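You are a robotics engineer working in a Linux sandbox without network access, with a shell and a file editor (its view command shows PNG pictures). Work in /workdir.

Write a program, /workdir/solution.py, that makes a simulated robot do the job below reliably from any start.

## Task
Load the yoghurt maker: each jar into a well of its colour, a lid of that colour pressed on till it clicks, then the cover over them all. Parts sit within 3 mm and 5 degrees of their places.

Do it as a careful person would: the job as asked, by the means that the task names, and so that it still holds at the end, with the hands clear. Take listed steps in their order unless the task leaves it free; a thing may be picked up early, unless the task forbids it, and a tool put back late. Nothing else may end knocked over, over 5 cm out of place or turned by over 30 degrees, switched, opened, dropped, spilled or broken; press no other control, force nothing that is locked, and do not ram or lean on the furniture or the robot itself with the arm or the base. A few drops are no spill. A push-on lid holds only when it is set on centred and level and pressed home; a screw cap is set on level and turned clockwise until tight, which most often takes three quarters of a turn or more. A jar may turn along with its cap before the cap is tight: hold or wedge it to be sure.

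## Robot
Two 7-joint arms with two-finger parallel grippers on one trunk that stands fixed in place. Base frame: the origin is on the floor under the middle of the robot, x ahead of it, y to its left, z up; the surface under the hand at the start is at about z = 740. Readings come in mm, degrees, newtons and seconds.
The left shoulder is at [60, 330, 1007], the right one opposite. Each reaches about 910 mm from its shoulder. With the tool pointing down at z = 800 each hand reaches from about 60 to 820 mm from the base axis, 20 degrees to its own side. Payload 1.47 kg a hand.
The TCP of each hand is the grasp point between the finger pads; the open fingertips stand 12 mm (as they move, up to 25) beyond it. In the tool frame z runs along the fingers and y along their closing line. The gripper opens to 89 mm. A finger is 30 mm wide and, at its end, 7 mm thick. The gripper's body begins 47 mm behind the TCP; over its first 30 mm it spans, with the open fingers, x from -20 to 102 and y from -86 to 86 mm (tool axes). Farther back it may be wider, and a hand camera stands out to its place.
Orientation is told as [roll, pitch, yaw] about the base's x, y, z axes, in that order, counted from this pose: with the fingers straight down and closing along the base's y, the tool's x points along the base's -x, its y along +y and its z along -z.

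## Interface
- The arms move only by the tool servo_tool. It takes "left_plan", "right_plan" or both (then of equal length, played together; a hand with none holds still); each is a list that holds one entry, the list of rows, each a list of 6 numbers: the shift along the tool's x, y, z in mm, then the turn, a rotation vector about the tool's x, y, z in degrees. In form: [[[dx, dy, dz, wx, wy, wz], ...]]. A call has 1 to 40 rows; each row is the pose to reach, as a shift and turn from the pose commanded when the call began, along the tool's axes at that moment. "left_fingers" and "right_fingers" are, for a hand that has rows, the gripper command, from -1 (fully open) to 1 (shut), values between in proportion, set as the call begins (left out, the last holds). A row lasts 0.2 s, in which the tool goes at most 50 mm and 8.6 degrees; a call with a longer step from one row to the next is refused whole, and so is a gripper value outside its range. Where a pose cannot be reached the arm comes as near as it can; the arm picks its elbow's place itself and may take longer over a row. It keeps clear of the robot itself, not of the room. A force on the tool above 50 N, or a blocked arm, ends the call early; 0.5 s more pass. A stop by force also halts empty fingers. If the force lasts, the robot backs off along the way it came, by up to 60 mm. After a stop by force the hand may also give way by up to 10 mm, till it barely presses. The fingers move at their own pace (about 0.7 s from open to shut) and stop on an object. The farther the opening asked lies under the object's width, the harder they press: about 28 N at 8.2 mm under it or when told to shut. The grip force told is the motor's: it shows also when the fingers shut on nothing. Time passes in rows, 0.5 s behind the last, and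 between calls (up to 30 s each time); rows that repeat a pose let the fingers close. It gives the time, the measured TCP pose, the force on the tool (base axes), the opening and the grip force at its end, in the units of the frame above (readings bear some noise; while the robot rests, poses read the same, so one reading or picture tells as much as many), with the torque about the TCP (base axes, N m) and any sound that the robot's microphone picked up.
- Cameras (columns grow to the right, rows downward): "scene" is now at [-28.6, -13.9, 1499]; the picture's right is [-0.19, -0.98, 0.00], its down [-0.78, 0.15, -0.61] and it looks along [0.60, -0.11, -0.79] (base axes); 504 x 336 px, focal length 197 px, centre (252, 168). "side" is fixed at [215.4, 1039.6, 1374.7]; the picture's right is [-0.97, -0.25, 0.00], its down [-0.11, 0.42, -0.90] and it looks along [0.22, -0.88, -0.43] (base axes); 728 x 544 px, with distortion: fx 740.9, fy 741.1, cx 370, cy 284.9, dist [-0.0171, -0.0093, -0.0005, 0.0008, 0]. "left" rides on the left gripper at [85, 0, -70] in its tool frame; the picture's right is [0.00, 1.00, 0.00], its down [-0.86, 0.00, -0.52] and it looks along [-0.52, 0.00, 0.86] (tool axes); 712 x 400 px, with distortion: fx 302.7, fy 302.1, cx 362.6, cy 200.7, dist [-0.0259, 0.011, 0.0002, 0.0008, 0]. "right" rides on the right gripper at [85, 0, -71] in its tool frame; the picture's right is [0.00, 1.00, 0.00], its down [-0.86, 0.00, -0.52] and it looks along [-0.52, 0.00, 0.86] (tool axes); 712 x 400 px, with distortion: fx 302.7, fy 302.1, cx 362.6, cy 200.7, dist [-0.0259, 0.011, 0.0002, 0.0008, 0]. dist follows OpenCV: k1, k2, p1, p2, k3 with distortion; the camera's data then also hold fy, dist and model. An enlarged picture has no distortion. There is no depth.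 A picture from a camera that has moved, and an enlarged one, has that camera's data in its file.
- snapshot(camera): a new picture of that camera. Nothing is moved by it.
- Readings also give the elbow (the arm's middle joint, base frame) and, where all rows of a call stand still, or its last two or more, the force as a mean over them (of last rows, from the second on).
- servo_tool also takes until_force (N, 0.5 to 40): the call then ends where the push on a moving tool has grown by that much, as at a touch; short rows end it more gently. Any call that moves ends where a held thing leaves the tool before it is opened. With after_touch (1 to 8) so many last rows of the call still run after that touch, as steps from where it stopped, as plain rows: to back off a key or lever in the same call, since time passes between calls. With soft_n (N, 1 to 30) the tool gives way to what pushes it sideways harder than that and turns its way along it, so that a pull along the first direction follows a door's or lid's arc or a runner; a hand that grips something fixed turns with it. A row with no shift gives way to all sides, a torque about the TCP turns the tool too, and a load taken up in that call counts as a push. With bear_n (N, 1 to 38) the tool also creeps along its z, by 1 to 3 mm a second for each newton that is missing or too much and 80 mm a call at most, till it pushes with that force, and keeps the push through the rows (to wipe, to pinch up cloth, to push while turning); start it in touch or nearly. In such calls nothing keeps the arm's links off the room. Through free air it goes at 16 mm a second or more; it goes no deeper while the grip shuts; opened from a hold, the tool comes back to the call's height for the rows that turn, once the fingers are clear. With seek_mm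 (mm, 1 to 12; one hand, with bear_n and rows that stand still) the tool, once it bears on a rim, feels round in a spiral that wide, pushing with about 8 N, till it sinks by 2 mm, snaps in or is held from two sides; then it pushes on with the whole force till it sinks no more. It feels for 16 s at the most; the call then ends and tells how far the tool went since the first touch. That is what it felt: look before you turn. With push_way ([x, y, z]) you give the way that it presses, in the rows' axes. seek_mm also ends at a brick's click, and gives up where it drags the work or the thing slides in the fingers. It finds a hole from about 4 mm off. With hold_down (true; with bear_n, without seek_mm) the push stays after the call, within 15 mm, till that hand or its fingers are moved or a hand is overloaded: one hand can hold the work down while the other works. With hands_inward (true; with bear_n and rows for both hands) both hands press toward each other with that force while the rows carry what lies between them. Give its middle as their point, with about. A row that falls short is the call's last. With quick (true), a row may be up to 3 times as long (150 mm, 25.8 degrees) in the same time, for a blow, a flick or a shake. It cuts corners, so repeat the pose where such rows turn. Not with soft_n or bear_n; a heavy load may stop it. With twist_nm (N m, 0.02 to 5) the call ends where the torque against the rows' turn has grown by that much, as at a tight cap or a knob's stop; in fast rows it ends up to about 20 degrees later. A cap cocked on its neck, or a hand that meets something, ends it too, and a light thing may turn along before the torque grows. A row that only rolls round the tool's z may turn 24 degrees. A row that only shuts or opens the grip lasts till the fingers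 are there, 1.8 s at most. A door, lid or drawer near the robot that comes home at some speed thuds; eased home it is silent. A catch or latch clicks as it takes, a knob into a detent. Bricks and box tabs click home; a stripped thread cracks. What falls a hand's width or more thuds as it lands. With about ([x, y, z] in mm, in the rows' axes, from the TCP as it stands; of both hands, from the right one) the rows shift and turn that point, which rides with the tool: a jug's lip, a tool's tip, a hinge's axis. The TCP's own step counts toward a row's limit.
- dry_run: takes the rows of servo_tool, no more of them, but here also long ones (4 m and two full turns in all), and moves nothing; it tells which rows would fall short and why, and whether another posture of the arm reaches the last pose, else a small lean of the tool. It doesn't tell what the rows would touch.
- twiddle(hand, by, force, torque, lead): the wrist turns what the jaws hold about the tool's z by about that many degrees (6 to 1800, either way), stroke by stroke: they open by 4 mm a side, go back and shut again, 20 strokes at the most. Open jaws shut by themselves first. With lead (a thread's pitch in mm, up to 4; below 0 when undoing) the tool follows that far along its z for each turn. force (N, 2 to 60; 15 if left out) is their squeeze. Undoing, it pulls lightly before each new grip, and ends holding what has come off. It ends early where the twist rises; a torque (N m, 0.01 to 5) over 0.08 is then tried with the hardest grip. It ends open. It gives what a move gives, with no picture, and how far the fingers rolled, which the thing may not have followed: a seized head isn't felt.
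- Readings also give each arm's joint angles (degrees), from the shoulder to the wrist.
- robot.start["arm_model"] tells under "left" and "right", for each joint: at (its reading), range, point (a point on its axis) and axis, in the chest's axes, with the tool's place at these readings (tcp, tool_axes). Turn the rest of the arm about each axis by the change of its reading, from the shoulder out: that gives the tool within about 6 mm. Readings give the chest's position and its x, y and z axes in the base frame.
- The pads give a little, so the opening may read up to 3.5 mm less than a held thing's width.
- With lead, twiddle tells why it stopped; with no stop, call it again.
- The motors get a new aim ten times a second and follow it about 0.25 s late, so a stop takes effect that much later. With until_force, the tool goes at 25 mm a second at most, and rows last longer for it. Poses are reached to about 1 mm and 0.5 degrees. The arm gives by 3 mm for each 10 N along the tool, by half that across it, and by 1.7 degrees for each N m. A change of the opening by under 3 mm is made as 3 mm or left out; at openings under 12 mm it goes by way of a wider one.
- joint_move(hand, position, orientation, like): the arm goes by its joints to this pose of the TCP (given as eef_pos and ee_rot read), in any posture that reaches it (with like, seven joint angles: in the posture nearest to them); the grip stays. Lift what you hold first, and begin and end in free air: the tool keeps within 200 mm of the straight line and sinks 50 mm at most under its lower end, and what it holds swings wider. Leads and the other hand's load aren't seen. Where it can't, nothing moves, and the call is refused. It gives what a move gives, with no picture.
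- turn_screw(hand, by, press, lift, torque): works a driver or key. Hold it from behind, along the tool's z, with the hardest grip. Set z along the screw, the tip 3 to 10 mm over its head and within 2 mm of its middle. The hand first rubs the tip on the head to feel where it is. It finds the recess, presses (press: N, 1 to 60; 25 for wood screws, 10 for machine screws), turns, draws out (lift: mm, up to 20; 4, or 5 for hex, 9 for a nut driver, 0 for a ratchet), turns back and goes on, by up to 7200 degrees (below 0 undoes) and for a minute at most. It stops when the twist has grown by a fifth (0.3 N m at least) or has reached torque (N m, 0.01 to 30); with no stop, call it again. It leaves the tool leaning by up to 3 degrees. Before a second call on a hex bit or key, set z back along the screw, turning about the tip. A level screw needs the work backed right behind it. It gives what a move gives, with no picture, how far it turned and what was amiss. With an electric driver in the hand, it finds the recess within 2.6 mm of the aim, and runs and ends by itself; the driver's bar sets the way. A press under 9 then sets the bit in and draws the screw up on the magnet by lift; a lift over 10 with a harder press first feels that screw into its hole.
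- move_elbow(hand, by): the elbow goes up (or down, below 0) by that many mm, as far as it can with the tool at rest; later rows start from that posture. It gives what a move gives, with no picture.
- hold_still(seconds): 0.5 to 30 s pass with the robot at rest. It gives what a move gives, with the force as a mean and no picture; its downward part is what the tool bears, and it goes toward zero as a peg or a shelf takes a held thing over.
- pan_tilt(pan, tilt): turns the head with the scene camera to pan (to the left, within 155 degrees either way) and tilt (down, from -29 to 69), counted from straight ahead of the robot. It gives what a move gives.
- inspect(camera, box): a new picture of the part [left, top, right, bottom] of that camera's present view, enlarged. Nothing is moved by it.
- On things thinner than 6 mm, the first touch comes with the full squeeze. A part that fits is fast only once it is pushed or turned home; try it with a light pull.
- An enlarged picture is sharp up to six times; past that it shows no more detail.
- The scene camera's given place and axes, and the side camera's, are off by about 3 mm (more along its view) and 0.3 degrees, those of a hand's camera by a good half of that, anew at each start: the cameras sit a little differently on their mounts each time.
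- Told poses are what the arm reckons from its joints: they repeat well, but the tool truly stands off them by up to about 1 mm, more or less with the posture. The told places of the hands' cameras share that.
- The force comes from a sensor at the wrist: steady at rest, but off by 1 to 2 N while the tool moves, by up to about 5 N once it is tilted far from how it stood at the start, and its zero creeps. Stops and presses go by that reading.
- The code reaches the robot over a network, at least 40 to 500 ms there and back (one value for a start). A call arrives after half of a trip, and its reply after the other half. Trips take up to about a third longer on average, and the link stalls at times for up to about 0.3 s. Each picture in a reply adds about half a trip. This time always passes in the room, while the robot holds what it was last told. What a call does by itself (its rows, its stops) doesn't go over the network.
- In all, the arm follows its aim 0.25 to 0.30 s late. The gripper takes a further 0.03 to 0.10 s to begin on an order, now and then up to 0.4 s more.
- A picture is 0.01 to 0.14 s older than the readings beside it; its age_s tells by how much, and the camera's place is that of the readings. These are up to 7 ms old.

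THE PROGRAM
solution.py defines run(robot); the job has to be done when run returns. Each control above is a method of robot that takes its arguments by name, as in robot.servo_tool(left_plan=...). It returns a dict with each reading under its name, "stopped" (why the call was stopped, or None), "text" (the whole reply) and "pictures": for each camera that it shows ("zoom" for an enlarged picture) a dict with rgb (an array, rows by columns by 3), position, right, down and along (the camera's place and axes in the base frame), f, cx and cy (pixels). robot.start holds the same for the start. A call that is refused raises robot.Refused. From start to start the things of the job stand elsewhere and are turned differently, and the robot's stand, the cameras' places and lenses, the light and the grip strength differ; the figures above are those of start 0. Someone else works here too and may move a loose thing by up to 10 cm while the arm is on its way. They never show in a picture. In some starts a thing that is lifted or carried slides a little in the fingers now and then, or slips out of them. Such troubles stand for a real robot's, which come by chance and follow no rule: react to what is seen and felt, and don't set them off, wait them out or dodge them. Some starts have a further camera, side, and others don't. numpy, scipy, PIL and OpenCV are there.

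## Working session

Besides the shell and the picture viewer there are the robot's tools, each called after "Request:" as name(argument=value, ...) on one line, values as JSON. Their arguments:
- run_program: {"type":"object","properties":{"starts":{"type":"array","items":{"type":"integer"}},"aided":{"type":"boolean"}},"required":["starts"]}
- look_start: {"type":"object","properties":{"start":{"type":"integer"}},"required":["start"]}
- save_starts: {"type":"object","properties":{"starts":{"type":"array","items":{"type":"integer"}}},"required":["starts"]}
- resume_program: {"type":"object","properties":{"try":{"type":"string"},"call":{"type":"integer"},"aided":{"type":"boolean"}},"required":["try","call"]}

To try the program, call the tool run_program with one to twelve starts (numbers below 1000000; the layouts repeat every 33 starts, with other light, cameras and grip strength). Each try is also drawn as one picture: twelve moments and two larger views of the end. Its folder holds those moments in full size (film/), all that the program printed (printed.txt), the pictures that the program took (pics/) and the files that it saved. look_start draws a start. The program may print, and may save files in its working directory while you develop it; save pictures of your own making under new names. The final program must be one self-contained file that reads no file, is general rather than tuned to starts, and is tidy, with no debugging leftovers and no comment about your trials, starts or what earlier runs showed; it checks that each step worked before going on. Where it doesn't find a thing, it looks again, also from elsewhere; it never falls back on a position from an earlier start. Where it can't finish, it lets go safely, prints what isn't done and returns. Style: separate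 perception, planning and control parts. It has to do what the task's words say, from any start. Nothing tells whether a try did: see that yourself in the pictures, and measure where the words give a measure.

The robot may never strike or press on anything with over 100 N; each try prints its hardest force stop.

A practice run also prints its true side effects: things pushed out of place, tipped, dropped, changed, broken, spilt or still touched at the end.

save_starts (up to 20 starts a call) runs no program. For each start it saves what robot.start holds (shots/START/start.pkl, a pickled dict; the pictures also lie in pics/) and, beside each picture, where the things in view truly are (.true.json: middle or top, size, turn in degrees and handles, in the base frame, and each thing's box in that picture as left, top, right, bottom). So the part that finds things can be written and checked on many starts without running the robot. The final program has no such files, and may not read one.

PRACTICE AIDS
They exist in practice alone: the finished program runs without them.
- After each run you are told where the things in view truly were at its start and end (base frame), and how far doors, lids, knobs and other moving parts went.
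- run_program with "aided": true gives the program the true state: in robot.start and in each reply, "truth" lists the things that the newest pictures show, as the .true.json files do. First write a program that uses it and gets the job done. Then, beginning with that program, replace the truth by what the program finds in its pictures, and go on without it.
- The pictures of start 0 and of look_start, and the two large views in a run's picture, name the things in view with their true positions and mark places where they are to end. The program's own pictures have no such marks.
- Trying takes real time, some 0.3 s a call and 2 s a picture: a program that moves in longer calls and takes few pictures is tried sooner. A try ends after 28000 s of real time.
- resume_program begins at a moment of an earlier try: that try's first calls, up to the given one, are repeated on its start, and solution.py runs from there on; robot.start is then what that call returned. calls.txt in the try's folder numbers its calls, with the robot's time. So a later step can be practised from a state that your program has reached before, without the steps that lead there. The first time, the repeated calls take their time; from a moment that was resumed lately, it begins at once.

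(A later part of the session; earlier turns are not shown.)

```bash
cd /workdir && cat src/3b_job.py
```

```text
# Viewpoints (x, y, tilt) for looking the table over; neighbours of one tilt make stereo pairs.
SURVEY_HEIGHT = 1075.0
SURVEY = {"left": [(620, 300, 40), (620, 190, 40), (620, 10, 40), (520, 10, 20), (520, 190, 20), (520, 300, 20)],
          "right": [(620, -450, 40), (620, -330, 40), (620, -190, 40), (520, -190, 20), (520, -430, 20)]}
SURVEY_SHIFTS = [(0, 0, 0), (50, -55, 15), (-45, 60, 30)]      # to look again from elsewhere

HOVER = {"jar": 50.0, "lid": 40.0, "cover": 42.0}              # over the grasp, for a closer look
# Heights of a part's underside over its seat: from where on it has to be in line, and how
# high it may come to rest and still be in.
ENTRY = {"jar": RIM_H - DECK_H, "lid": JAR_H - LID_SEAT, "cover": DECK_H - LEDGE_H}
SEATED = {"jar": 4.0, "lid": 5.5, "cover": 4.0}
IN_LINE = {"jar": 0.7, "lid": 0.5, "cover": 1.0}
SEATING_FORCE = {"jar": 9.0, "lid": 9.0, "cover": 7.0}
NUDGES = [(0, 0, 0), (0, 0, 0), (1.2, 0, 0), (-1.2, 0, 0), (0, 1.2, 0), (0, -1.2, 0)]   # for each go at a seat
TOUCH_FORCE, MAX_PRESS = 6.0, 43.0
MAX_FRUITLESS = 3                    # rounds in a row that seat nothing


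class Job:
    def __init__(self, robot):
        self.arms = {side: Arm(robot, side) for side in SIDES}
        self.planner = Planner({side: arm.reach for side, arm in self.arms.items()})
        self.world = None

    # ---- The whole job ----

    def do(self):
        """Load the maker as far as that can be done, and leave the hands empty and clear."""
        fruitless = 0
        while fruitless < MAX_FRUITLESS:
            left_to_do = self.undone()
            try:
                self.clear_hands()
                if left_to_do and fruitless < MAX_FRUITLESS - 1:
                    self.survey()
                    for kind in ("jar", "lid", "cover"):
                        self.fill(kind)
                    self.clear_hands()
                return
            except Setback as setback:
                note(f"Setback: {setback}")
            fruitless = fruitless + 1 if self.undone() == left_to_do else 0

    def fill(self, kind):
        """Seat all parts of one kind."""
        while self.world.maker.vacant(kind):
            transfer = self.planner.next_transfer(self.world, kind)
            if not transfer:
                raise Setback(f"no {kind} for the places left is in sight and in reach")
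            arm, part = self.arms[transfer.side], transfer.grip.part
            note("transfer", transfer.side, str(part), part.spot, transfer.grip.tilt, transfer.source.heading, transfer.source.lean,
                 str(transfer.seat), transfer.target.heading, transfer.target.lean, quiet=bool(transfer.seat))
            for other in self.arms.values():
                if other is not arm:
                    self.park(other)
            try:
                self.pick(arm, transfer.grip, transfer.source)
                if transfer.seat:
                    self.seat(arm, transfer.seat, transfer.target.heading)
                else:
                    part.times_staged += bool(transfer.target.lean) or part.upright
                    self.set_down(arm, transfer.target)
            except Setback:
                part.setbacks += 1
                raise

    def undone(self):
        if not self.world:
            return ["the yoghurt maker was not found"]
        return [f"the {seat} is not in place" for seats in self.world.maker.seats.values()
                for seat in seats if not seat.filled]

    # ---- Getting about ----

    def travel(self, arm, goal, opening=None):
        """Take the hand, with what it holds, over everything to the goal."""
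        routes = self.planner.routes(self.world, arm.side, arm.pose, goal, max(opening or 0, arm.opening), arm.grip)
        route = next(filter(arm.can_follow, routes), None)
        if not route:
            raise OutOfReach(f"the {arm.side} hand has no free way")
        if np.linalg.norm(route[0] - arm.pose) > 1:
            arm.move(route[:1], GENTLE if arm.grip else BRISK)
        arm.move(route[1:], GENTLE if arm.grip else BRISK, opening)

    def approach(self, arm, grip, placing, height, opening=None):
        """Travel to that height over a placing; if the arm can't manage it, rule it out."""
        try:
            self.travel(arm, placing.pose(grip, height), opening)
        except OutOfReach:
            arm.reach.barred.append(placing.pose(grip))
            raise

    def park(self, arm):
        if np.linalg.norm(arm.pose - arm.rest) < 5:
            return
        routes = self.planner.routes(self.world, arm.side, arm.pose, arm.rest, arm.opening) if self.world else iter(())
        over_all = raised(arm.pose, max(SURVEY_HEIGHT - 100 - arm.pose[2], 0))
        arm.move(next(routes, [over_all, arm.rest]), BRISK)

    def clear_hands(self):
        """Set down whatever is held and take both hands out of the way."""
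        for arm in self.arms.values():
            if arm.grip:
                self.put_back(arm)
        for arm in self.arms.values():
            self.park(arm)

    # ---- Looking the table over ----

    def look_round(self, shift):
        """Views from above the table, and the pairs of them that suit stereo."""
        views, pairs = [], []
        for side, viewpoints in SURVEY.items():
            arm, pictures = self.arms[side], []
            for x, y, tilt in viewpoints:
                arm.move([np.array([*np.add((x, y, SURVEY_HEIGHT), shift), 0, tilt])], BRISK, FULL_OPENING)
                pictures.append(arm.picture())
            arm.move([arm.rest], BRISK)
            if not self.world:
                arm.camera.calibrate(pictures)
            own = [View(picture, arm.camera, FULL_OPENING) for picture in pictures]
            pairs += [(own[i], own[i + 1]) for i in range(len(own) - 1) if viewpoints[i][2] == viewpoints[i + 1][2]]
            views += own
        return views, pairs

    def survey(self):
        """Find the maker, the loose parts and the room; look from elsewhere for what is missing."""
        views, pairs, world = [], [], None
        for shift in SURVEY_SHIFTS:
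            more_views, more_pairs = self.look_round(shift)
            views, pairs = views + more_views, pairs + more_pairs
            maker = find_maker(views, self.world and self.world.maker)
            if maker:
                world = World(maker, find_parts(views, maker))
                world.count_seated()
                if not world.missing():
                    break
                note("missing", world.missing())
        if not world:
            raise Setback("the yoghurt maker is not in sight")
        world.take_over(self.world)
        world.room = world.room or map_room(pairs, world)
        self.world = world

    # ---- Taking and setting down ----

    def locate(self, arm, part):
        """Bring the places of the part and of its neighbours up to date from a closer look."""
        view = arm.look()
        for other in self.world.loose:
            if other is not part and other.kind != "cover" and flat_distance(other.base, part.base) < 130:
                refit_part(view, other, self.world.columns(without=[other]))
        if not refit_part(view, part, self.world.columns(without=[part])):
            raise Setback(f"the {part} is no longer where it was")

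    def pick(self, arm, grip, source):
        """Take a part; the hand stays low over where it lay."""
        part, width = grip.part, GRIP_WIDTH[grip.part.kind]
        self.approach(arm, grip, source, HOVER[part.kind], width + APPROACH_GAP[part.kind])
        self.locate(arm, part)
        source = source.following(part)
        arm.move([source.pose(grip, HOVER[part.kind] - 4)], CAREFUL)
        if arm.feel(source.pose(grip), CAREFUL, TOUCH_FORCE) and arm.position[2] > source.pose(grip, 3)[2]:
            arm.reach.barred.append(source.pose(grip))
            arm.rise(20)
            raise Setback(f"something is in the fingers' way to the {part}")
        arm.stand_still(SHUT)
        if abs(arm.opening - width) > 4:
            arm.stand_still(width + APPROACH_GAP[part.kind])
            raise Setback(f"the fingers did not close on the {part}")
        arm.grip, arm.source = grip, source
        self.check_grip(arm)

    def check_grip(self, arm):
        """See where the held part sits now, as it may slide or swing; returns the view."""
        view = arm.look()
        seen = refit_grip(view, arm.grip)
        note("grip", seen, arm.grip.offset, arm.grip.tilt, quiet=seen)
        return view

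    def release(self, arm):
        """Let go and rise clear of the part."""
        kind, arm.grip = arm.grip.part.kind, None
        arm.stand_still(GRIP_WIDTH[kind] + RELEASE_GAP)
        arm.rise(12)
        arm.rise(HOVER[kind] - 12, GENTLE)

    def set_down(self, arm, placing):
        """Rest the held part on the table."""
        grip, part = arm.grip, arm.grip.part
        self.approach(arm, grip, placing, HOVER[part.kind])
        self.check_grip(arm)
        if not arm.feel(placing.pose(grip, 5), CAREFUL, TOUCH_FORCE):
            arm.feel(placing.pose(grip, -10), CREEP, TOUCH_FORCE)
        if arm.position[2] > placing.pose(grip, 7)[2]:
            arm.rise(15)
            raise Setback(f"something is in the way of setting the {part} down")
        rested = Part.resting(part.kind, part.colour, placing.spot, leaning(placing.heading, placing.lean))
        part.base, part.up = rested.base, rested.up
        self.release(arm)

    def put_back(self, arm):
        """Set the held part down where it came from, or else on some free spot."""
        places = self.planner.resting_places(self.world, arm.side, arm.grip, arm.source.lean)
        if arm.source.spot[2] < self.world.table_z + 10:
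            places.insert(0, arm.source)
        for placing in places:
            try:
                return self.set_down(arm, placing)
            except Setback:
                if not arm.grip:
                    raise
        raise Setback(f"there is no place to set the {arm.grip.part} down")

    # ---- Seating ----

    def sight(self, arm, seat):
        """See the held part and its seat in one picture, so that errors common to both cancel."""
        view, grip, maker = self.check_grip(arm), arm.grip, self.world.maker
        held = [] if seat.kind == "cover" else Part(seat.kind, seat.colour, view.from_tool(grip.offset)).columns()
        if not refit_maker([view], maker, held + [p.columns()[0] for p in self.world.loose if p is not grip.part]):
            raise Setback("the yoghurt maker is no longer where it was")
        if seat.kind == "lid":
            refit_jar([view], maker, maker.seats["jar"][seat.well], held)
        return maker.place(seat)

    def line_up(self, arm, seat, heading, nudge):
        """Bring the held part in line just over its seat; returns the placing that seats it."""
        for _ in range(4):
            placing = Placing(self.sight(arm, seat) + nudge, heading)
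            goal = placing.pose(arm.grip, ENTRY[seat.kind] + 4)
            error = goal - arm.pose
            note("line", error, quiet=True)
            if np.hypot(*error[:2]) < IN_LINE[seat.kind] and abs(error[4]) < 1.5:
                break
            arm.move([goal], CREEP)
        return placing

    def seat(self, arm, seat, heading):
        """Carry the held part to its seat, put it in and see that it sits there."""
        grip, maker, kind = arm.grip, self.world.maker, seat.kind
        top = max(column[4] for column in maker.columns() + [p.columns()[0] for p in maker.contents()])
        clear = top + 18 - maker.place(seat)[2]
        self.approach(arm, grip, Placing(maker.place(seat), heading), clear)
        placing = Placing(self.sight(arm, seat), heading)
        arm.move([placing.pose(grip, clear - 4)], CAREFUL)
        if arm.feel(placing.pose(grip, ENTRY[kind] + 5), CAREFUL, TOUCH_FORCE):
            arm.rise(15)
            raise Setback(f"something is in the way to the place of the {seat}")
        arm.clicked = False
        for nudge in NUDGES:
            placing = self.line_up(arm, seat, heading, nudge)
            touched = arm.feel(placing.pose(grip, -10), CREEP, SEATING_FORCE[kind])
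            tilt = grip.tilt
            view = self.check_grip(arm)
            height = view.from_tool(grip.offset)[2] - placing.spot[2]
            good = touched and height < SEATED[kind] and abs(grip.tilt - tilt) < 4
            note("seat", str(seat), touched, height, grip.tilt - tilt, arm.force, quiet=good)
            if good:
                break
            arm.move([raised(arm.pose, ENTRY[kind] + 6 - min(height, ENTRY[kind]))], CAREFUL)
        else:
            raise Setback(f"the {seat} does not go in")
        grip.part.base, grip.part.up = maker.place(seat), UP
        self.release(arm)
        self.confirm(arm, grip.part, seat)
        if kind == "lid":
            self.press_home(arm, grip.part)
        self.world.count_in(grip.part, seat)

    def confirm(self, arm, part, seat):
        """See that the part, now let go, rests in its seat."""
        view, maker = arm.look(), self.world.maker
        refit_maker([view], maker, [] if part.kind == "cover" else part.columns())
        part.base = maker.place(seat)
        others = [p.columns()[0] for p in maker.contents()] if part.kind != "cover" else []
        seen = refit_part(view, part, others, "in well")
        error = part.base - maker.place(seat)
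        good = seen and np.hypot(*error[:2]) < 3 and abs(error[2]) < SEATED[part.kind]
        note("confirm", seen, error, quiet=good)
        if not good:
            raise Setback(f"the {seat} is not seen in its place")

    def press_home(self, arm, lid):
        """Push the lid down at its middle with the shut fingertips till it clicks."""
        if not arm.clicked:
            touching = pressing_pose(lid.base + LID_H * UP, *arm.pose[3:])
            arm.stand_still(SHUT)
            arm.move([raised(touching, 9)], CAREFUL)
            if arm.feel(raised(touching, -8), CREEP, TOUCH_FORCE):
                arm.press(MAX_PRESS, 45)
            arm.rise(25)
        if not arm.clicked:
            raise Setback(f"the {lid} did not click")


def note(*what, quiet=False):
    ROBOT.note(*what)
    if not quiet: print(*[np.round(w, 1) if isinstance(w, (np.ndarray, float)) else w for w in what])


def run(robot):
    global ROBOT
    robot = ROBOT = Recorder(robot)
    job = Job(robot)
    try:
        job.do()
    finally:
        robot.save()
    for line in job.undone():
        print(f"Not done: {line}")
```

```bash
cd /workdir && cat src/3a_arm.py && cat dev/rec.py
```

```text
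# ======================================================================================
# Control: moving the arms, and checking each step
# ======================================================================================

BRISK, GENTLE, CAREFUL, CREEP = (40.0, 7.5), (24.0, 5.5), (4.0, 2.0), (1.2, 1.0)   # mm, degrees a row
MAX_ROWS, MAX_TURN = 40, 120.0       # of one call
SETTLING_ROWS = 2
SHUT = 0.0


class Setback(Exception):
    """A step did not go as planned; the table has to be looked over again."""


class OutOfReach(Setback):
    """The arm does not get to the pose that it is sent to."""


class Arm:
    """One arm and its camera. Rows count from the commanded pose, so that is tracked (`aim`)."""

    def __init__(self, robot, side):
        self.robot, self.side = robot, side
        self.grip = self.source = None           # what it holds, and where it took that
        self.clicked = False
        self.reach = Reach(robot.start["arm_model"][side], np.array(robot.start["chest position"]))
        self.read(robot.start)
        self.camera = Camera(robot.start["pictures"][side], self.position, self.axes)
        self.aim = self.position, self.axes
        outward = 1 if side == "left" else -1
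        self.heading = self.reach.direction(self.position) + outward * robot.start[f"{side}_joint angles"][6]
        self.rest = np.array([*(self.reach.shoulder + (300, 90 * outward, 70)), 0, 0])

    def call(self, control, **arguments):
        try:
            reply = getattr(self.robot, control)(**arguments)
        except self.robot.Refused as refusal:
            raise Setback(f"the robot refused a call: {refusal}") from refusal
        self.clicked |= bool(re.search(r"heard.*(snap|click)", reply["text"]))
        return reply

    def read(self, reply):
        self.position = np.array(reply[f"{self.side}_eef_pos"], float)
        turned = Rotation.from_euler("xyz", reply[f"{self.side}_ee_rot"], degrees=True)
        self.axes = turned.as_matrix() @ np.diag([-1.0, 1.0, -1.0])
        self.force = np.array(reply[f"{self.side}_force"], float)
        self.opening = reply[f"{self.side}_opening"]

    @property
    def pose(self):
        """The commanded pose; its heading counts on past a half turn, as the wrist does."""
        position, (x, y, z) = self.aim[0], self.aim[1].T
        turned = wrapped(np.degrees(np.arctan2(y[0], -y[1])) - self.heading)
        return np.array([*position, self.heading + turned, np.degrees(np.arctan2(x[2], -z[2]))])

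    def picture(self):
        return self.call("snapshot", camera=self.side)["pictures"][self.side]

    def look(self):
        """A view from here, with the arm at rest and free. Later moves count from its pose."""
        view = View(self.picture(), self.camera, self.opening)
        self.aim = view.tool_position, view.tool_axes
        return view

    def plan(self, poses):
        """The poses as the argument of a servo call."""
        position, axes = self.aim
        turns = Rotation.from_matrix(axes.T @ attitude(poses[:, 3], poses[:, 4])).as_rotvec(degrees=True)
        return {f"{self.side}_plan": [np.hstack([(poses[:, :3] - position) @ axes, turns]).tolist()]}

    def can_follow(self, poses):
        legs = zip([self.pose, *poses], poses)
        rows = np.vstack([np.linspace(start, end, 5)[1:] for start, end in legs])
        return "short" not in self.call("dry_run", **self.plan(rows))["text"]

    def calls(self, poses, pace):
        """The way through these poses, cut into rows and those into calls."""
        last, rows = self.pose, []
        for pose in poses:
            steps = max(np.linalg.norm(pose[:3] - last[:3]) / pace[0],
                        np.linalg.norm(pose[3:] - last[3:]) / pace[1])
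            if steps > 0.02 or not rows:
                rows += [*np.linspace(last, pose, int(steps) + 2)[1:], *[pose] * SETTLING_ROWS]
            last = pose
        start, call = self.pose, []
        for row in rows:
            if len(call) == MAX_ROWS or abs(row[3] - start[3]) > MAX_TURN:
                yield np.array(call)
                start, call = call[-1], []
            call.append(row)
        yield np.array(call)

    def send(self, poses, opening=None, **options):
        """One servo call; returns why it was stopped, or None."""
        if opening is not None:
            options[f"{self.side}_fingers"] = float(np.clip(1 - 2 * opening / FULL_OPENING, -1, 1))
        reply = self.call("servo_tool", **self.plan(poses), **options)
        self.read(reply)
        self.heading = poses[-1, 3]
        self.aim = (self.position, self.axes) if reply["stopped"] else (poses[-1, :3], attitude(*poses[-1, 3:]))
        if self.grip and self.opening < GRIP_WIDTH[self.grip.part.kind] - 8:
            part, self.grip = self.grip.part, None
            raise Setback(f"the {part} slipped out of the fingers")
        return reply["stopped"]

    def stand_still(self, opening=None):
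        self.send(np.array([self.pose] * 4), opening)

    def lags(self):
        angle = Rotation.from_matrix(self.axes.T @ self.aim[1]).magnitude()
        return np.linalg.norm(self.position - self.aim[0]) > 4 or np.degrees(angle) > 2

    def follow(self, poses, pace, opening=None):
        for call in self.calls(poses, pace):
            stopped = self.send(call, opening)
            if stopped:
                raise Setback(f"the {self.side} arm was stopped: {stopped}")

    def move(self, poses, pace, opening=None):
        """Go through the poses, in free air, and make up for what a long way leaves off."""
        self.follow(poses, pace, opening)
        if self.lags():
            self.stand_still()
            self.aim = self.position, self.axes
            self.follow(poses[-1:], CAREFUL)
        if self.lags():
            self.aim = self.position, self.axes
            raise OutOfReach(f"the {self.side} arm fell short of its goal")

    def rise(self, by, pace=CAREFUL, opening=None):
        self.move([raised(self.pose, by)], pace, opening)

    def feel(self, pose, pace, force):
        """Go toward the pose till something pushes back with that force; returns whether it did."""
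        return any(self.send(call, until_force=force) for call in self.calls([pose], pace))

    def press(self, most, deepest):
        """From a touch, push down harder and harder till it clicks, then ease off again."""
        start = self.pose
        while not self.clicked and self.force[2] < most and start[2] - self.pose[2] < deepest:
            give = np.clip(0.5 * self.force[:2], -3, 3)       # the arm bends sideways under load
            if self.send(np.linspace(self.pose, self.pose + (*give, -3.5, 0, 0), 5)[1:]):
                break
            note("press", self.clicked, self.force, self.position - start[:3], quiet=True)
        note("pressed", self.clicked, self.force, self.position - start[:3], quiet=self.clicked)
        self.send(np.linspace(self.pose, start, 7)[1:])


import pickle, time
class Recorder:
    """Development only: logs every reply (pictures without pixels)."""
    def __init__(self, robot):
        self.robot, self.start, self.log = robot, robot.start, []
        self.Refused = robot.Refused
        self.keep('start', {}, robot.start)
    def keep(self, name, kw, reply):
        r = dict(reply)
        r['pictures'] = {c: {k: v for k, v in p.items() if k != 'rgb'} for c, p in reply.get('pictures', {}).items()}
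        self.log.append((name, kw, r))
    def __getattr__(self, name):
        def call(**kw):
            reply = getattr(self.robot, name)(**kw)
            self.keep(name, kw, reply)
            return reply
        return call
    def note(self, *what):
        self.log.append(('note', {}, what))
    def save(self):
        pickle.dump(self.log, open('log.pkl', 'wb'))
```

```bash
cd /workdir && cat src/2_planning.py
```

```text
# ======================================================================================
# Planning: which part next, with which hand, held how, and along which way
# A pose is [x, y, z, heading, tilt] of the TCP, see attitude().
# ======================================================================================

TILTS = np.arange(-15.0, 56.0, 5.0)            # for taking upright parts
TURNS = np.arange(-110.0, 111.0, 5.0)          # headings, counted from the arm's own direction
HAND_TILTS = np.arange(-35.0, 66.0, 5.0)       # all that keep the hand's body off the table
WRIST_TURN = 140.0                             # as far as the wrist turns either way
MAX_TILT = {"jar": 55.0, "lid": 40.0, "cover": 45.0}
MAX_SEATING_TILT = {"jar": 30.0, "lid": 35.0, "cover": 45.0}
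LIFT = {"jar": 85.0, "lid": 45.0, "cover": 120.0}   # rise over a spot that must be in reach
NO_WAY = 1000.0
STAGING_COST = 9.0
WRIST_R = 50.0
MOVED_BY = 100.0                               # how far someone may have moved a thing unseen


class Reach:
    """An arm's reach, from the lengths in the robot's own arm model."""

    def __init__(self, model, chest):
        points = np.array(model["point"])
        self.shoulder = points[0] + chest
        self.length = np.linalg.norm(points[3] - points[0]) + np.linalg.norm(points[4] - points[3])
        to_tcp = np.array(model["tcp"]) - points[4]
        self.tool = abs(to_tcp @ model["axis"][6])
        self.offset = np.sqrt(to_tcp @ to_tcp - self.tool ** 2)
        self.barred = []             # poses that the arm turned out not to manage

    def wrist(self, tcp, axes):
        z = axes[..., 2]
        out = tcp - self.tool * z - self.shoulder
        across = out - (out * z).sum(-1, keepdims=True) * z
        return self.shoulder + out - self.offset * unit(across)

    def spare(self, tcp, axes):
        """How much farther the arm could stretch."""
        return self.length - np.linalg.norm(self.wrist(tcp, axes) - self.shoulder, axis=-1)

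    def direction(self, point):
        return bearing(point[:3] - self.shoulder)

    def allows(self, poses):
        allowed = np.ones(len(poses), bool)
        for pose in self.barred:
            allowed &= (flat_distance(poses, pose) > 15) | (abs(poses[:, 3:] - pose[3:]) > (13, 3)).any(axis=1)
        return allowed


def box_points(low, high, spacing):
    """Points on a box's faces."""
    axes = [np.linspace(a, b, int(np.ceil((b - a) / spacing)) + 1) for a, b in zip(low, high)]
    grid = np.stack(np.meshgrid(*axes), axis=-1).reshape(-1, 3)
    return grid[(np.isclose(grid, low) | np.isclose(grid, high)).any(axis=1)]


@functools.lru_cache(maxsize=None)
def hand_points(opening, spacing):
    """Points on the hand's surface, in the tool frame."""
    boxes = [*finger_boxes(opening),
             ((-20, -45, -77), (20, 45, -47)), ((-30, -opening / 2 - 30, -92), (30, opening / 2 + 30, -77)),
             ((-38, -52, -150), (38, 52, -92)), ((-56, -17, -125), (-30, 17, -77)),
             ((-38, -38, -285), (38, 38, -150))]
    points = [box_points(low, high, spacing if i < 4 else max(spacing, 7 if i < 11 else 13))
              for i, (low, high) in enumerate(boxes)]
    camera = box_points((-14, -14, -14), (14, 14, 14), 7)
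    points.append(Rotation.from_euler("y", -31, degrees=True).apply(camera) + (91.5, 0, -82))
    points.append(np.linspace((88, 0, -80), (38, 0, -111), 6))
    return np.vstack(points)


def upright_grip(part, tilt):
    """The grip on an upright part at that tilt: as deep as what lies under the fingers allows."""
    sin, cos = np.sin(np.radians(tilt)), np.cos(np.radians(tilt))
    along = float(np.clip(-tilt / 4.5, -8, 8))      # the part's axis crosses the fingertips here
    corner = (FINGER_HALF_WIDTH - FINGER_CORNER_R) * abs(sin) + along * sin + FINGER_CORNER_R * (1 - cos)
    height = {"jar": 29.0, "lid": 2.2 + corner, "cover": COVER_H + 3.0 + corner}[part.kind]
    return Grip(part, np.array([along - height * sin, 0, fingertip(GRIP_WIDTH[part.kind]) + height * cos]), tilt)


def turning_grip(jar, tilt):
    """A grip on the jar's middle, in which it can be laid down or stood up."""
    centre = np.array([0, 0, fingertip(GRIP_WIDTH["jar"]) - 9])
    return Grip(jar, centre - JAR_H / 2 * UP @ attitude(0, tilt), tilt)


def pressing_pose(point, heading, tilt):
    """The pose in which the lowest part of the shut fingertips touches that point."""
    lower_side = -np.sign(tilt) if abs(tilt) > 2 else 0
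    corner = attitude(heading, tilt) @ (lower_side * (FINGER_HALF_WIDTH - FINGER_CORNER_R), 0, fingertip(0) - FINGER_CORNER_R)
    return np.array([*(point + FINGER_CORNER_R * UP - corner), heading, tilt])


def raised(pose, by):
    return pose + [0, 0, by, 0, 0]


def column_gaps(points, columns):
    """Distance of each point (rows) from each column (last axis); below 0 inside it."""
    out = np.hypot(points[..., 0, None] - columns[:, 0], points[..., 1, None] - columns[:, 1])
    out -= columns[:, 2]
    over = points[..., 2, None] - columns[:, 4]
    return np.where((out > 0) & (over > 0), np.hypot(out, over), np.maximum(out, over))


def penalty(value, least, ample, weight):
    """0 where the value is ample, `weight` where it is the least allowed, NO_WAY under that."""
    return np.where(value < least, NO_WAY, weight * np.clip((ample - value) / (ample - least), 0, 1) ** 2)


def cheapest(costs):
    return np.unravel_index(costs.argmin(), costs.shape)


class Stances:
    """The ways (grips by headings) for one hand to hold a part on one spot, with their costs.

    `fixed` columns are always in the way; `others` only when costs() is told so.
    """

    def __init__(self, reach, room, grips, spot, headings, fixed, others=(), lean=0.0, seating=False):
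        kind, turns = grips[0].part.kind, wrapped(np.array(headings) - reach.direction(spot))
        self.headings = reach.direction(spot) + turns
        others = np.reshape(others, (-1, 5))
        columns = np.vstack([others, fixed])
        gaps = np.full((len(grips), len(turns), len(columns)), 15.0)
        self.own = np.full(gaps.shape[:2], NO_WAY)
        opening = GRIP_WIDTH[kind] + (RELEASE_GAP if seating else APPROACH_GAP[kind])
        for i, grip in enumerate(grips):
            poses, tilt = grip.pose(spot, self.headings, lean), grip.tilt - lean
            axes, tcp = attitude(self.headings, tilt), poses[:, :3]
            spare = np.minimum(reach.spare(tcp, axes), reach.spare(tcp + LIFT[kind] * UP, axes) + 4)
            ok = np.flatnonzero((spare > 0) & (abs(turns) <= WRIST_TURN) & reach.allows(poses))
            if not len(ok) or not HAND_TILTS[0] <= tilt <= (MAX_SEATING_TILT[kind] if seating else HAND_TILTS[-1]):
                continue
            axes, tcp = axes[ok], tcp[ok]
            wrist = reach.wrist(tcp, axes)
            coarse = hand_points(opening, 12) @ axes.transpose(0, 2, 1) + tcp[:, None]
            space = np.minimum(room.clearance(coarse).min(axis=1), room.clearance(wrist) - WRIST_R)
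            self.own[i, ok] = (penalty(spare[ok], 10, 40, 4) + penalty(space, 5, 25, 12)
                               + (tilt / (25 if tilt > 0 else 10)) ** 2 + (turns[ok] / 80) ** 2)
            local = hand_points(opening, 4)
            height = tcp[0, 2] + local @ axes[0, 2]
            points = local @ axes.transpose(0, 2, 1) + tcp[:, None]
            for k, column in enumerate(columns):
                low = height < column[4] + 15
                extent = flat_distance(points[0, low], spot).max() if low.any() else -1e3
                gap = column_gaps(wrist, column[None])[:, 0] - WRIST_R
                if flat_distance(column, spot) < extent + column[2] + 15:
                    gap = np.minimum(gap, column_gaps(points[:, low], column[None]).min(axis=(1, 2)))
                gaps[i, ok, k] = np.minimum(gap, 15)
        self.gaps = gaps[..., :len(others)]
        self.fixed_gap = gaps[..., len(others):].min(axis=-1)

    def costs(self, present=()):
        gap = self.fixed_gap
        if np.any(present):
            gap = np.minimum(gap, self.gaps[..., present].min(axis=-1))
        return self.own + penalty(gap, 2.5, 10, 8)

    def heading(self, grip_index, present=()):
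        return self.headings[self.costs(present)[grip_index].argmin()]


@dataclass
class Placing:
    """Where a held part rests, and how: the arguments of Grip.pose()."""
    spot: np.ndarray
    heading: float
    lean: float = 0.0

    def pose(self, grip, height=0.0):
        return raised(grip.pose(self.spot, self.heading, self.lean), height)

    def following(self, part):
        """This placing, moved to where the part is now known to be."""
        turned = wrapped(bearing(part.up * self.lean) - self.heading) if self.lean else 0
        return Placing(part.spot, self.heading + turned, self.lean)


@dataclass
class Transfer:
    """One hand takes a part and sets it into `seat` or, with none, down to be taken anew."""
    side: str
    grip: Grip
    source: Placing
    target: Placing
    seat: Seat = None


class Planner:
    def __init__(self, reaches):
        self.reaches = reaches

    def upright_stances(self, world, part, spot, fixed, others=(), seating=False):
        grips = [upright_grip(part, tilt) for tilt in TILTS[TILTS <= MAX_TILT[part.kind]]]
        return [Stances(reach, world.room, grips, spot, reach.direction(spot) + TURNS, fixed, others, seating=seating)
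                for reach in self.reaches.values()]

    def next_transfer(self, world, kind):
        """The next step toward seating all parts of that kind, or None."""
        wanted = {seat.colour for seat in world.maker.vacant(kind)}
        parts = [part for part in world.loose if part.kind == kind and part.colour in wanted]
        for part in parts:
            transfer = part.lying and self.righting(world, part)
            if transfer:
                return transfer
        return self.seating(world, [part for part in parts if not part.lying], world.maker.vacant(kind))

    def seating(self, world, parts, seats):
        """The first step of the cheapest order in which to seat these parts, or None.

        Parts still lying about and parts already seated both hem the hand in, so the order
        matters; all orders are searched.
        """
        places = [world.maker.part_in(seat) for seat in seats]
        fixed = world.columns(without=parts)
        others = [p.columns()[0] for p in parts + places]
        table = [self.upright_stances(world, p, p.base, fixed, others, p in places) for p in parts + places]
        count = len(parts)

        @functools.lru_cache(maxsize=None)
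        def by_tilt(index, present):
            return np.array([stances.costs(np.array(present)).min(axis=1) for stances in table[index]])

        def options(present):
            for i in np.flatnonzero(present[:count]):
                lifted = present[:i] + (False,) + present[i + 1:]
                for j, place in enumerate(places, count):
                    blocked = any(flat_distance(p.base, place.base) < JAR_R for p in itertools.compress(parts, lifted))
                    if not present[j] and not blocked and place.colour == parts[i].colour:
                        pick, put = by_tilt(i, lifted), by_tilt(j, lifted)
                        crowding = 0.1 * sum(present[:count])
                        staged = pick.min() + put.min() + crowding + STAGING_COST * (1 + 3 * parts[i].times_staged)
                        rest = remaining(lifted[:j] + (True,) + lifted[j + 1:])
                        late = 2.0 * parts[i].setbacks * sum(lifted[:count])
                        for cost, direct in (((pick + put).min(), True), (staged, False)):
                            yield cost + rest + late, cost, i, j, lifted, direct

        @functools.lru_cache(maxsize=None)
        def remaining(present):
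            return min((option[0] for option in options(present)), default=0.0)

        for _, cost, i, j, lifted, direct in sorted(options((True,) * count + (False,) * len(seats))):
            if cost >= NO_WAY:
                continue
            pick, put, mask = by_tilt(i, lifted), by_tilt(j, lifted), np.array(lifted)
            if direct:
                hand, t = cheapest(pick + put)
                target, seat = Placing(places[j - count].base, table[j][hand].heading(t, mask)), seats[j - count]
            else:
                (hand, t, target), seat = self.staging(world, parts[i], pick, put), None
            if target:
                source = Placing(parts[i].base, table[i][hand].heading(t, mask))
                return Transfer(SIDES[hand], upright_grip(parts[i], TILTS[t]), source, target, seat)
        return None

    def staging(self, world, part, pick, put):
        """Hand, tilt and placing that take a part to a spot from which it can then be seated."""
        best_cost, best = NO_WAY, (None, None, None)
        for spot in self.free_spots(world, part):
            stances = self.upright_stances(world, part, spot, world.columns(without=[part]))
            there = np.array([each.costs().min(axis=1) for each in stances])
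            cost = (pick + there).min() + (there + put).min()
            if cost < best_cost:
                hand, t = cheapest(pick + there)
                best_cost, best = cost, (hand, t, Placing(spot, stances[hand].heading(t)))
        return best

    def righting(self, world, jar):
        """A transfer that stands a toppled jar up, or else lays it so that the next one can."""
        fixed, spots = world.columns(without=[jar]), self.free_spots(world, jar)
        ways, onward = [], NO_WAY
        for (side, reach), lean in itertools.product(self.reaches.items(), (90, -90)):
            grips = [turning_grip(jar, tilt + lean) for tilt in HAND_TILTS]
            headings = np.arange(0, 360, 15.0) + 90 - lean       # by the way that the mouth then faces
            pick = Stances(reach, world.room, grips, jar.spot, [bearing(jar.up) + 90 - lean], fixed, lean=lean)
            stand, lay = ([Stances(reach, world.room, grips, spot, headings, fixed, lean=each) for spot in spots]
                          for each in (0, lean))
            stand_costs, lay_costs = (np.reshape([s.costs() for s in each], (-1, len(grips), len(headings)))
                                      for each in (stand, lay))
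            standing_up = stand_costs.min(axis=(0, 2), initial=NO_WAY)[:, None]
            onward = np.minimum(onward, (lay_costs + standing_up).min(axis=1, keepdims=True))
            ways += [(side, grips, pick, lean, stand, stand_costs, 0), (side, grips, pick, lean, lay, lay_costs, lean)]
        best_cost, best = NO_WAY, None
        for side, grips, pick, lean, put, costs, put_lean in ways:
            costs = costs + pick.costs() + (onward + STAGING_COST * (1 + 3 * jar.times_staged) if put_lean else 0)
            if costs.min(initial=NO_WAY) < best_cost:
                spot, grip, heading = cheapest(costs)
                best_cost, best = costs.min(), Transfer(side, grips[grip], Placing(jar.spot, pick.headings[0], lean),
                                                        Placing(spots[spot], put[spot].headings[heading], put_lean))
        return best

    def resting_places(self, world, side, grip, lean):
        """Placings on the table for a part that is already held, the handiest first."""
        reach, fixed, found = self.reaches[side], world.columns(without=[grip.part]), []
        for spot in self.free_spots(world, grip.part):
            stances = Stances(reach, world.room, [grip], spot, reach.direction(spot) + TURNS, fixed, lean=lean)
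            if stances.costs().min() < NO_WAY:
                found.append((stances.costs().min(), Placing(spot, stances.heading(0), lean)))
        return [placing for _, placing in sorted(found, key=lambda each: each[0])]

    def free_spots(self, world, part, most=10):
        """Roomy spots among those where parts have stood, the handiest for both arms first."""
        known = np.array(world.known_table)[:, :2]
        grid = np.mgrid[known[:, 0].min():known[:, 0].max():10, known[:, 1].min():known[:, 1].max():10]
        grid = grid.reshape(2, -1).T
        faces = ConvexHull(known, qhull_options="QJ").equations
        grid = grid[(grid @ faces[:, :2].T + faces[:, 2] < 0).all(axis=1)]
        spots = np.column_stack([grid, np.full(len(grid), world.table_z)])
        space = column_gaps(spots, world.columns(without=[part])).min(axis=1) - part.columns()[0][2]
        far = np.max([flat_distance(spots, reach.shoulder) for reach in self.reaches.values()], axis=0)
        merit = np.minimum(space, 45) - 0.3 * np.maximum(far - 620, 0) - 0.02 * flat_distance(spots, part.base)
        chosen = []
        for index in np.argsort(-merit):
            if space[index] > 14 and all(flat_distance(spots[index], s) > 35 for s in chosen):
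                chosen.append(spots[index])
                if len(chosen) == most:
                    break
        return chosen

    def routes(self, world, side, start, goal, opening, grip=None):
        """Ways from start to goal that lead over everything: up, across and down; the safest first."""
        reach, points = self.reaches[side], hand_points(round(opening), 12)
        if grip:
            rim = RADIUS[grip.part.kind] * level(np.arange(0, 360, 10.0))
            points = np.vstack([points, grip.offset + np.vstack([rim, rim + HEIGHT[grip.part.kind] * UP]) @ grip.axes.T])
        columns = world.columns(without=[grip.part] if grip else [])
        for margin, pulled_in in ((MOVED_BY, 0), (0, 0), (0, 80)):
            for height in np.arange(min(start[2], goal[2]), world.table_z + 360, 8.0):
                first, last = raised(start, max(height - start[2], 0)), raised(goal, max(height - goal[2], 0))
                middle = (first + last) / 2
                middle[:3] -= pulled_in * level(reach.direction(middle))
                poses = np.vstack([np.linspace(first, middle, 14), np.linspace(middle, last, 14)])
                tcp, axes = poses[:, :3], attitude(poses[:, 3], poses[:, 4])
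                cloud, spare = points @ axes.transpose(0, 2, 1) + tcp[:, None], reach.spare(tcp, axes)
                over = min(column_gaps(cloud, columns + (0, 0, margin, 0, 0)).min(), cloud[..., 2].min() - world.table_z)
                space = np.minimum(world.room.clearance(cloud).min(axis=1),
                                   world.room.clearance(reach.wrist(tcp, axes)) - WRIST_R)
                if (over > 16 and spare.min() > min(8, spare[0] - 1)
                        and space.min() > min(20, space[0] - 2, space[-1] - 2)):
                    yield [first, middle, last, goal] if pulled_in else [first, last, goal]
                    break
```

```bash
cd /workdir && cat src/1b_find.py src/1c_room.py
```

```text
def fit_part(views, part, columns=(), search=7.5, rise=3.0, setting=""):
    """Refine the place of a part at rest; its height may be off by `rise`."""
    return fit_outline(views, outline(part, setting), part.base, part.axes, (search, search, 0),
                       np.diag([8, 8, rise]), [20 * UP] if part.lying else [], columns)


def refit_part(view, part, columns, setting=""):
    """Bring a part's place up to date; returns whether the view bears it out."""
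    fit = fit_part([view], part, columns, setting=setting)
    seen = fit.holds(0.5, 20)
    note("part", str(part), fit.support, fit.count, fit.origin - part.base, quiet=True)
    if seen:
        part.base, part.up = fit.origin, fit.axes[:, 2]
    return seen


def fit_grip(view, grip, sag=0.0, swing=None):
    """Refine where a held part sits. It can slide down between the pads and swing about them:
    the fit starts from that `sag` and, if one is given, fits the `swing` too."""
    x, y, z = view.tool_axes.T
    turn = Rotation.from_rotvec((swing or 0) * y, degrees=True).as_matrix()
    pivot = view.from_tool(np.array([0, 0, fingertip(view.opening)]))
    base = pivot + turn @ (view.from_tool(grip.offset) - pivot) - sag * UP
    return fit_outline([view], outline(grip.part), base, turn @ view.tool_axes @ grip.axes, (3, 1.5, 2.3),
                       (5 * x, 2 * y, 5 * z), [] if swing is None else [6 * y])


def refit_grip(view, grip):
    """Bring the grip up to date; returns whether the view bears it out."""
    fit = fit_grip(view, grip)
    for sag, swing in [(4, None), (8, None), (12, None), (-4, None), (0, 0), (0, -8), (0, 8), (0, -16), (0, 16)]:
        if fit.holds(0.8):
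            break
        other = fit_grip(view, grip, sag, swing)
        if other.support > fit.support + (0.05 if swing is None else 0.1):
            fit = other
    note("gripfit", fit.support, fit.count, quiet=True)
    if fit.holds(0.45):
        up = fit.axes[:, 2] @ view.tool_axes
        grip.tilt = np.degrees(np.arctan2(up[0], -up[2]))
        grip.offset = (fit.origin - view.tool_position) @ view.tool_axes
    return fit.holds(0.45)


def refit_maker(views, maker, columns=(), search=6.0):
    """Bring the maker's place up to date; returns whether the views bear it out."""
    if all(seat.filled for seat in maker.seats["lid"]):
        shape = lid_tops_outline
    else:
        shape, columns = rim_outline, [*columns, *(p.columns()[0] for p in maker.contents())]
    fit = fit_outline(views, functools.partial(shape, maker), maker.base, maker.axes, (search, search, 0),
                      np.diag([8, 8, 3]), 3 * UP, columns)
    note("maker", fit.support, fit.count, fit.origin - maker.base, quiet=True)
    if fit.holds(0.4, 25):
        maker.base = fit.origin
        maker.yaw += Rotation.from_matrix(fit.axes @ maker.axes.T).as_rotvec(degrees=True)[2]
    return fit.holds(0.4, 25)


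def refit_jar(views, maker, seat, columns=()):
    """Bring a seated jar's place in its well up to date; returns whether the views bear it out."""
    jar = maker.part_in(seat)
    others = [p.columns()[0] for p in maker.contents() if flat_distance(p.base, jar.base) > 1]
    fit = fit_part(views, jar, [*columns, *others], 3, 0.5, "in well")
    offset = (fit.origin - maker.well(seat.well)) * (1, 1, 0)
    seen = fit.holds(0.5, 12) and np.linalg.norm(offset) < 3
    if seen:
        seat.offset = offset
    return seen


# ---- Finding things on the table ----

CELL = 3.0
TABLE_GRID = np.moveaxis(np.mgrid[270:1020:CELL, -720:450:CELL, 0:1], 0, -1)[:, :, 0]


class Overhead:
    """The views' tints laid over each other on level planes: what lies in a plane coincides."""

    def __init__(self, views, table):
        self.views, self.table_z = views, table[0, 2]
        self.tints = [view.tints(table) for view in views]
        self.plane = functools.lru_cache(maxsize=None)(self.plane)

    def plane(self, height):
        total, weight = 0, 0.3
        for view, tints in zip(self.views, self.tints):
            pixels = view.project(TABLE_GRID + (self.table_z + height) * UP)
            clear = remap(view.clear, pixels)[..., None]
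            total, weight = total + clear * remap(tints, pixels), weight + clear
        return total / weight

    def mean(self, height, inner, outer):
        """The mean tints in a ring round each cell."""
        span = np.arange(-int(outer / CELL), int(outer / CELL) + 1) * CELL
        distance = np.hypot(span[:, None], span)
        ring = ((distance >= inner) & (distance <= outer)).astype(np.float32)
        return cv2.filter2D(self.plane(height), -1, ring / ring.sum())

    def evidence(self, kind, raised=0.0):
        """For each cell and colour, how much it looks as if such a thing stood there."""
        if kind == "rim":
            found = self.mean(RIM_H - 3, RIM_INNER_R - 1, RIM_OUTER_R + 1) - self.mean(RIM_H - 3, 0, 18)
        elif kind == "lid":
            top = raised + LID_H - 2
            found = self.mean(top, 0, LID_R - 3) - 0.8 * self.mean(top, LID_R + 5, LID_R + 12)
        elif kind == "jar":
            top = raised + YOGHURT_H
            pale = self.mean(top, 0, YOGHURT_R - 2) - self.mean(top, YOGHURT_R + 5, YOGHURT_R + 12)
            label = self.mean(raised + (LABEL_LOW + LABEL_HIGH) / 2, LABEL_R - 4, LABEL_R + 3)
            found = pale[..., PALE:] * ramp(label, 0.0, 0.25) + 0.2 * label
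        else:
            top = raised + KNOB_H
            pale = self.mean(top, 0, KNOB_R - 2) - self.mean(top, KNOB_R + 4, KNOB_R + 14)
            return pale[..., PALE:]
        return found[..., :PALE]

    def peaks(self, evidence, least, most):
        """The best local peaks, as (point on the table, channel, evidence)."""
        best = evidence.max(axis=-1)
        cells = np.argwhere((best == ndimage.maximum_filter(best, 11)) & (best > least))
        cells = sorted(map(tuple, cells), key=lambda cell: -best[cell])[:most]
        return [(TABLE_GRID[cell] + self.table_z * UP, evidence[cell].argmax(), best[cell]) for cell in cells]


def find_maker(views, known=None):
    """The maker, or None. `known` is the maker as last seen, which tells what is in it."""
    table_z = known.base[2] if known else NOMINAL_TABLE_Z
    overhead = Overhead(views, TABLE_GRID[::8, ::8].reshape(-1, 3) + table_z * UP)
    rims = overhead.evidence("rim")
    wells, yaws = [rims.max(axis=-1)] * WELLS, np.arange(0, 360 / WELLS, 2.5)
    if known:
        inside = {"jar": overhead.evidence("jar", DECK_H), "lid": overhead.evidence("lid", DECK_H + LID_SEAT)}
        wells, yaws = [rims[..., COLOURS.index(c)] for c in known.colours], known.yaw + np.arange(-180, 180, 2.5)
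        for kind, evidence in inside.items():
            for seat in known.seats[kind]:
                if seat.filled:
                    wells[seat.well] = evidence[..., COLOURS.index(seat.colour)]
    best = (0.0,)
    for yaw in yaws:
        steps = np.round(WELL_CIRCLE_R / CELL * level(yaw + np.arange(WELLS) * 360 / WELLS)[:, :2]).astype(int)
        score = sum(np.roll(well, -step, (0, 1)) for well, step in zip(wells, steps)) / WELLS
        cell = np.unravel_index(score.argmax(), score.shape)
        if score[cell] > best[0]:
            best = score[cell], cell, yaw, (cell + steps) % score.shape
    if best[0] < 0.2:
        return None
    _, cell, yaw, cells = best
    maker = copy.deepcopy(known) if known else Maker(np.zeros(3), 0, [COLOURS[rims[tuple(c)].argmax()] for c in cells])
    maker.base, maker.yaw = TABLE_GRID[cell] + table_z * UP, yaw
    return maker if refit_maker(views, maker) else None


def standing_parts(overhead, maker, columns):
    """(sureness, part) for what seems to stand on the table, or on a seat that counts as vacant."""
    for kind, least_support in (("jar", 0.33), ("lid", 0.4), ("cover", 0.2)):
        floors = [(0.0, flat_distance(TABLE_GRID, maker.base) > MAKER_R + RADIUS[kind] - 12)]
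        places = np.array([maker.place(seat) for seat in maker.vacant(kind)])
        if len(places):
            floors.append((places[0, 2] - maker.base[2], flat_distance(TABLE_GRID[:, :, None], places).min(axis=-1) < 12))
        for height, region in floors:
            evidence = overhead.evidence(kind, height) * region[..., None]
            for spot, channel, strength in overhead.peaks(evidence, 0.35, 4 if kind == "cover" else 14):
                part = Part(kind, "" if kind == "cover" else COLOURS[channel], spot + height * UP)
                fit = fit_part(overhead.views, part, columns, 8, 3 if height else 0.5, "in well" if height else "")
                part.base = fit.origin if height else np.array([*fit.origin[:2], spot[2]])
                if fit.holds(least_support, 30) and strength * fit.support > 0.6 * least_support:
                    yield min(strength, 1) * fit.support / least_support, part


def toppled_jars(overhead, taken, columns):
    """(sureness, jar) for the labels that show as on a lying jar, away from the columns taken."""
    top = 2 * JAR_R - 5
    evidence = (overhead.mean(top, 0, 13) - 0.5 * overhead.mean(top, 30, 38))[..., :PALE]
    evidence[column_gaps(TABLE_GRID + overhead.table_z * UP, np.array(taken)).min(axis=-1) < 12] = 0
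    for spot, channel, _ in overhead.peaks(evidence, 0.3, 6):
        guesses = [Part.resting("jar", COLOURS[channel], spot, level(angle)) for angle in range(0, 360, 20)]
        fit = max((fit_part(overhead.views, guess, columns, 14, 0.5) for guess in guesses), key=lambda f: f.support)
        if fit.holds(0.5, 30):
            yield fit.support / 0.33, Part("jar", COLOURS[channel], fit.origin, fit.axes[:, 2])


def find_parts(views, maker):
    """The jars, lids and covers that are on the table, the surest first."""
    around = np.vstack([maker.base + radius * level(np.arange(0, 360, 3.0)) for radius in (140, 170, 200)])
    overhead = Overhead(views, around)
    columns = maker.columns() + [p.columns()[0] for p in maker.contents()]
    candidates = list(standing_parts(overhead, maker, columns))
    taken = columns + [part.columns()[0] for sureness, part in candidates if sureness > 1.4]
    candidates += toppled_jars(overhead, taken, columns)
    parts, wanted = [], maker.wanted()
    for sureness, part in sorted(candidates, key=lambda candidate: -candidate[0]):
        part.sureness = sureness
        apart = all(flat_distance(part.spot, p.spot) > RADIUS[part.kind] + RADIUS[p.kind] - 12 for p in parts)
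        if apart and (sureness > 1.2 or wanted[part.kind, part.colour] > 0):
            parts.append(part)
            wanted[part.kind, part.colour] -= 1
    return parts


# ---- The room: heights from pairs of views ----

ROOM_CORNER, ROOM_CELL, ROOM_SHAPE = (200.0, -800.0), 5.0, (200, 290)


def stereo_points(first, second):
    """Points on the textured surfaces that both views show."""
    if (second.eye - first.eye) @ first.axes[0] < 0:
        first, second = second, first
    baseline = np.linalg.norm(second.eye - first.eye)
    right = (second.eye - first.eye) / baseline
    down = unit(np.cross(first.axes[2], right))
    focal, most = 180.0, 16 * int(baseline / 16)          # so nothing nearer than 180 mm is found
    rows, columns = np.mgrid[-120:120, -215 - most:215]
    rays = (columns[..., None] * right + rows[..., None] * down) / focal + np.cross(right, down)
    images, masks = [], []
    for view in (first, second):
        pixels = view.project(view.eye + 500 * rays)
        grey = cv2.GaussianBlur(view.rgb.mean(axis=2), (0, 0), 0.8)
        images.append(remap(grey * 150 / np.median(grey), pixels))
        masks.append(remap(view.clear, pixels) > 0.99)
    matcher = cv2.StereoSGBM_create(0, most, 5, P1=200, P2=1600, disp12MaxDiff=1, uniquenessRatio=12,
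                                    speckleWindowSize=120, speckleRange=2, mode=cv2.STEREO_SGBM_MODE_HH)
    disparity = matcher.compute(*(np.clip(0.8 * image, 0, 255).astype(np.uint8) for image in images)) / 16
    there = np.dstack([columns - columns.min() - disparity, rows - rows.min()])
    slopes = [cv2.Sobel(image, -1, 1, 0) / 8 for image in (images[0], remap(images[1], there))]
    energy, other, shared = (cv2.blur(a * b, (9, 9)) for a, b in (slopes[:1] * 2, slopes[1:] * 2, slopes))
    good = (disparity > 4) & masks[0] & (remap(np.float32(masks[1]), there) > 0.99)
    good &= (energy > 1.0) & (shared > 0.7 * np.sqrt(abs(energy * other)))
    good = cv2.morphologyEx(np.uint8(good), cv2.MORPH_OPEN, np.ones((3, 3))) > 0
    return first.eye + rays[good] * (focal * baseline / disparity[good])[:, None]


def map_room(pairs, world):
    """The heights of what stands round the job; the job's own things are left out."""
    points = np.vstack([stereo_points(*pair) for pair in pairs])
    points = points[points[:, 2] > world.table_z + 22]
    points = points[column_gaps(points, world.columns()).min(axis=1) > 18]
    cells = np.round((points[:, :2] - ROOM_CORNER) / ROOM_CELL).astype(int)
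    inside = ((cells >= 0) & (cells < ROOM_SHAPE)).all(axis=1)
    heights = np.zeros(ROOM_SHAPE)
    np.maximum.at(heights, tuple(cells[inside].T), points[inside, 2])
    heights = ndimage.grey_opening(ndimage.grey_closing(heights, 2), 3)
    patches, _ = ndimage.label(heights > 0)
    heights[np.bincount(patches.ravel())[patches] < 80] = 0         # specks are mismatches
    heights = np.maximum.accumulate(ndimage.grey_closing(heights, 9), axis=0)   # hidden counts as filled
    for x, y, *_ in world.columns():
        i, j = np.round(((x, y) - np.array(ROOM_CORNER)) / ROOM_CELL).astype(int)
        heights[max(i - 4, 0):i + 5, max(j - 4, 0):j + 5] = 0
    return Room(ROOM_CORNER, ROOM_CELL, heights, world.table_z)
```

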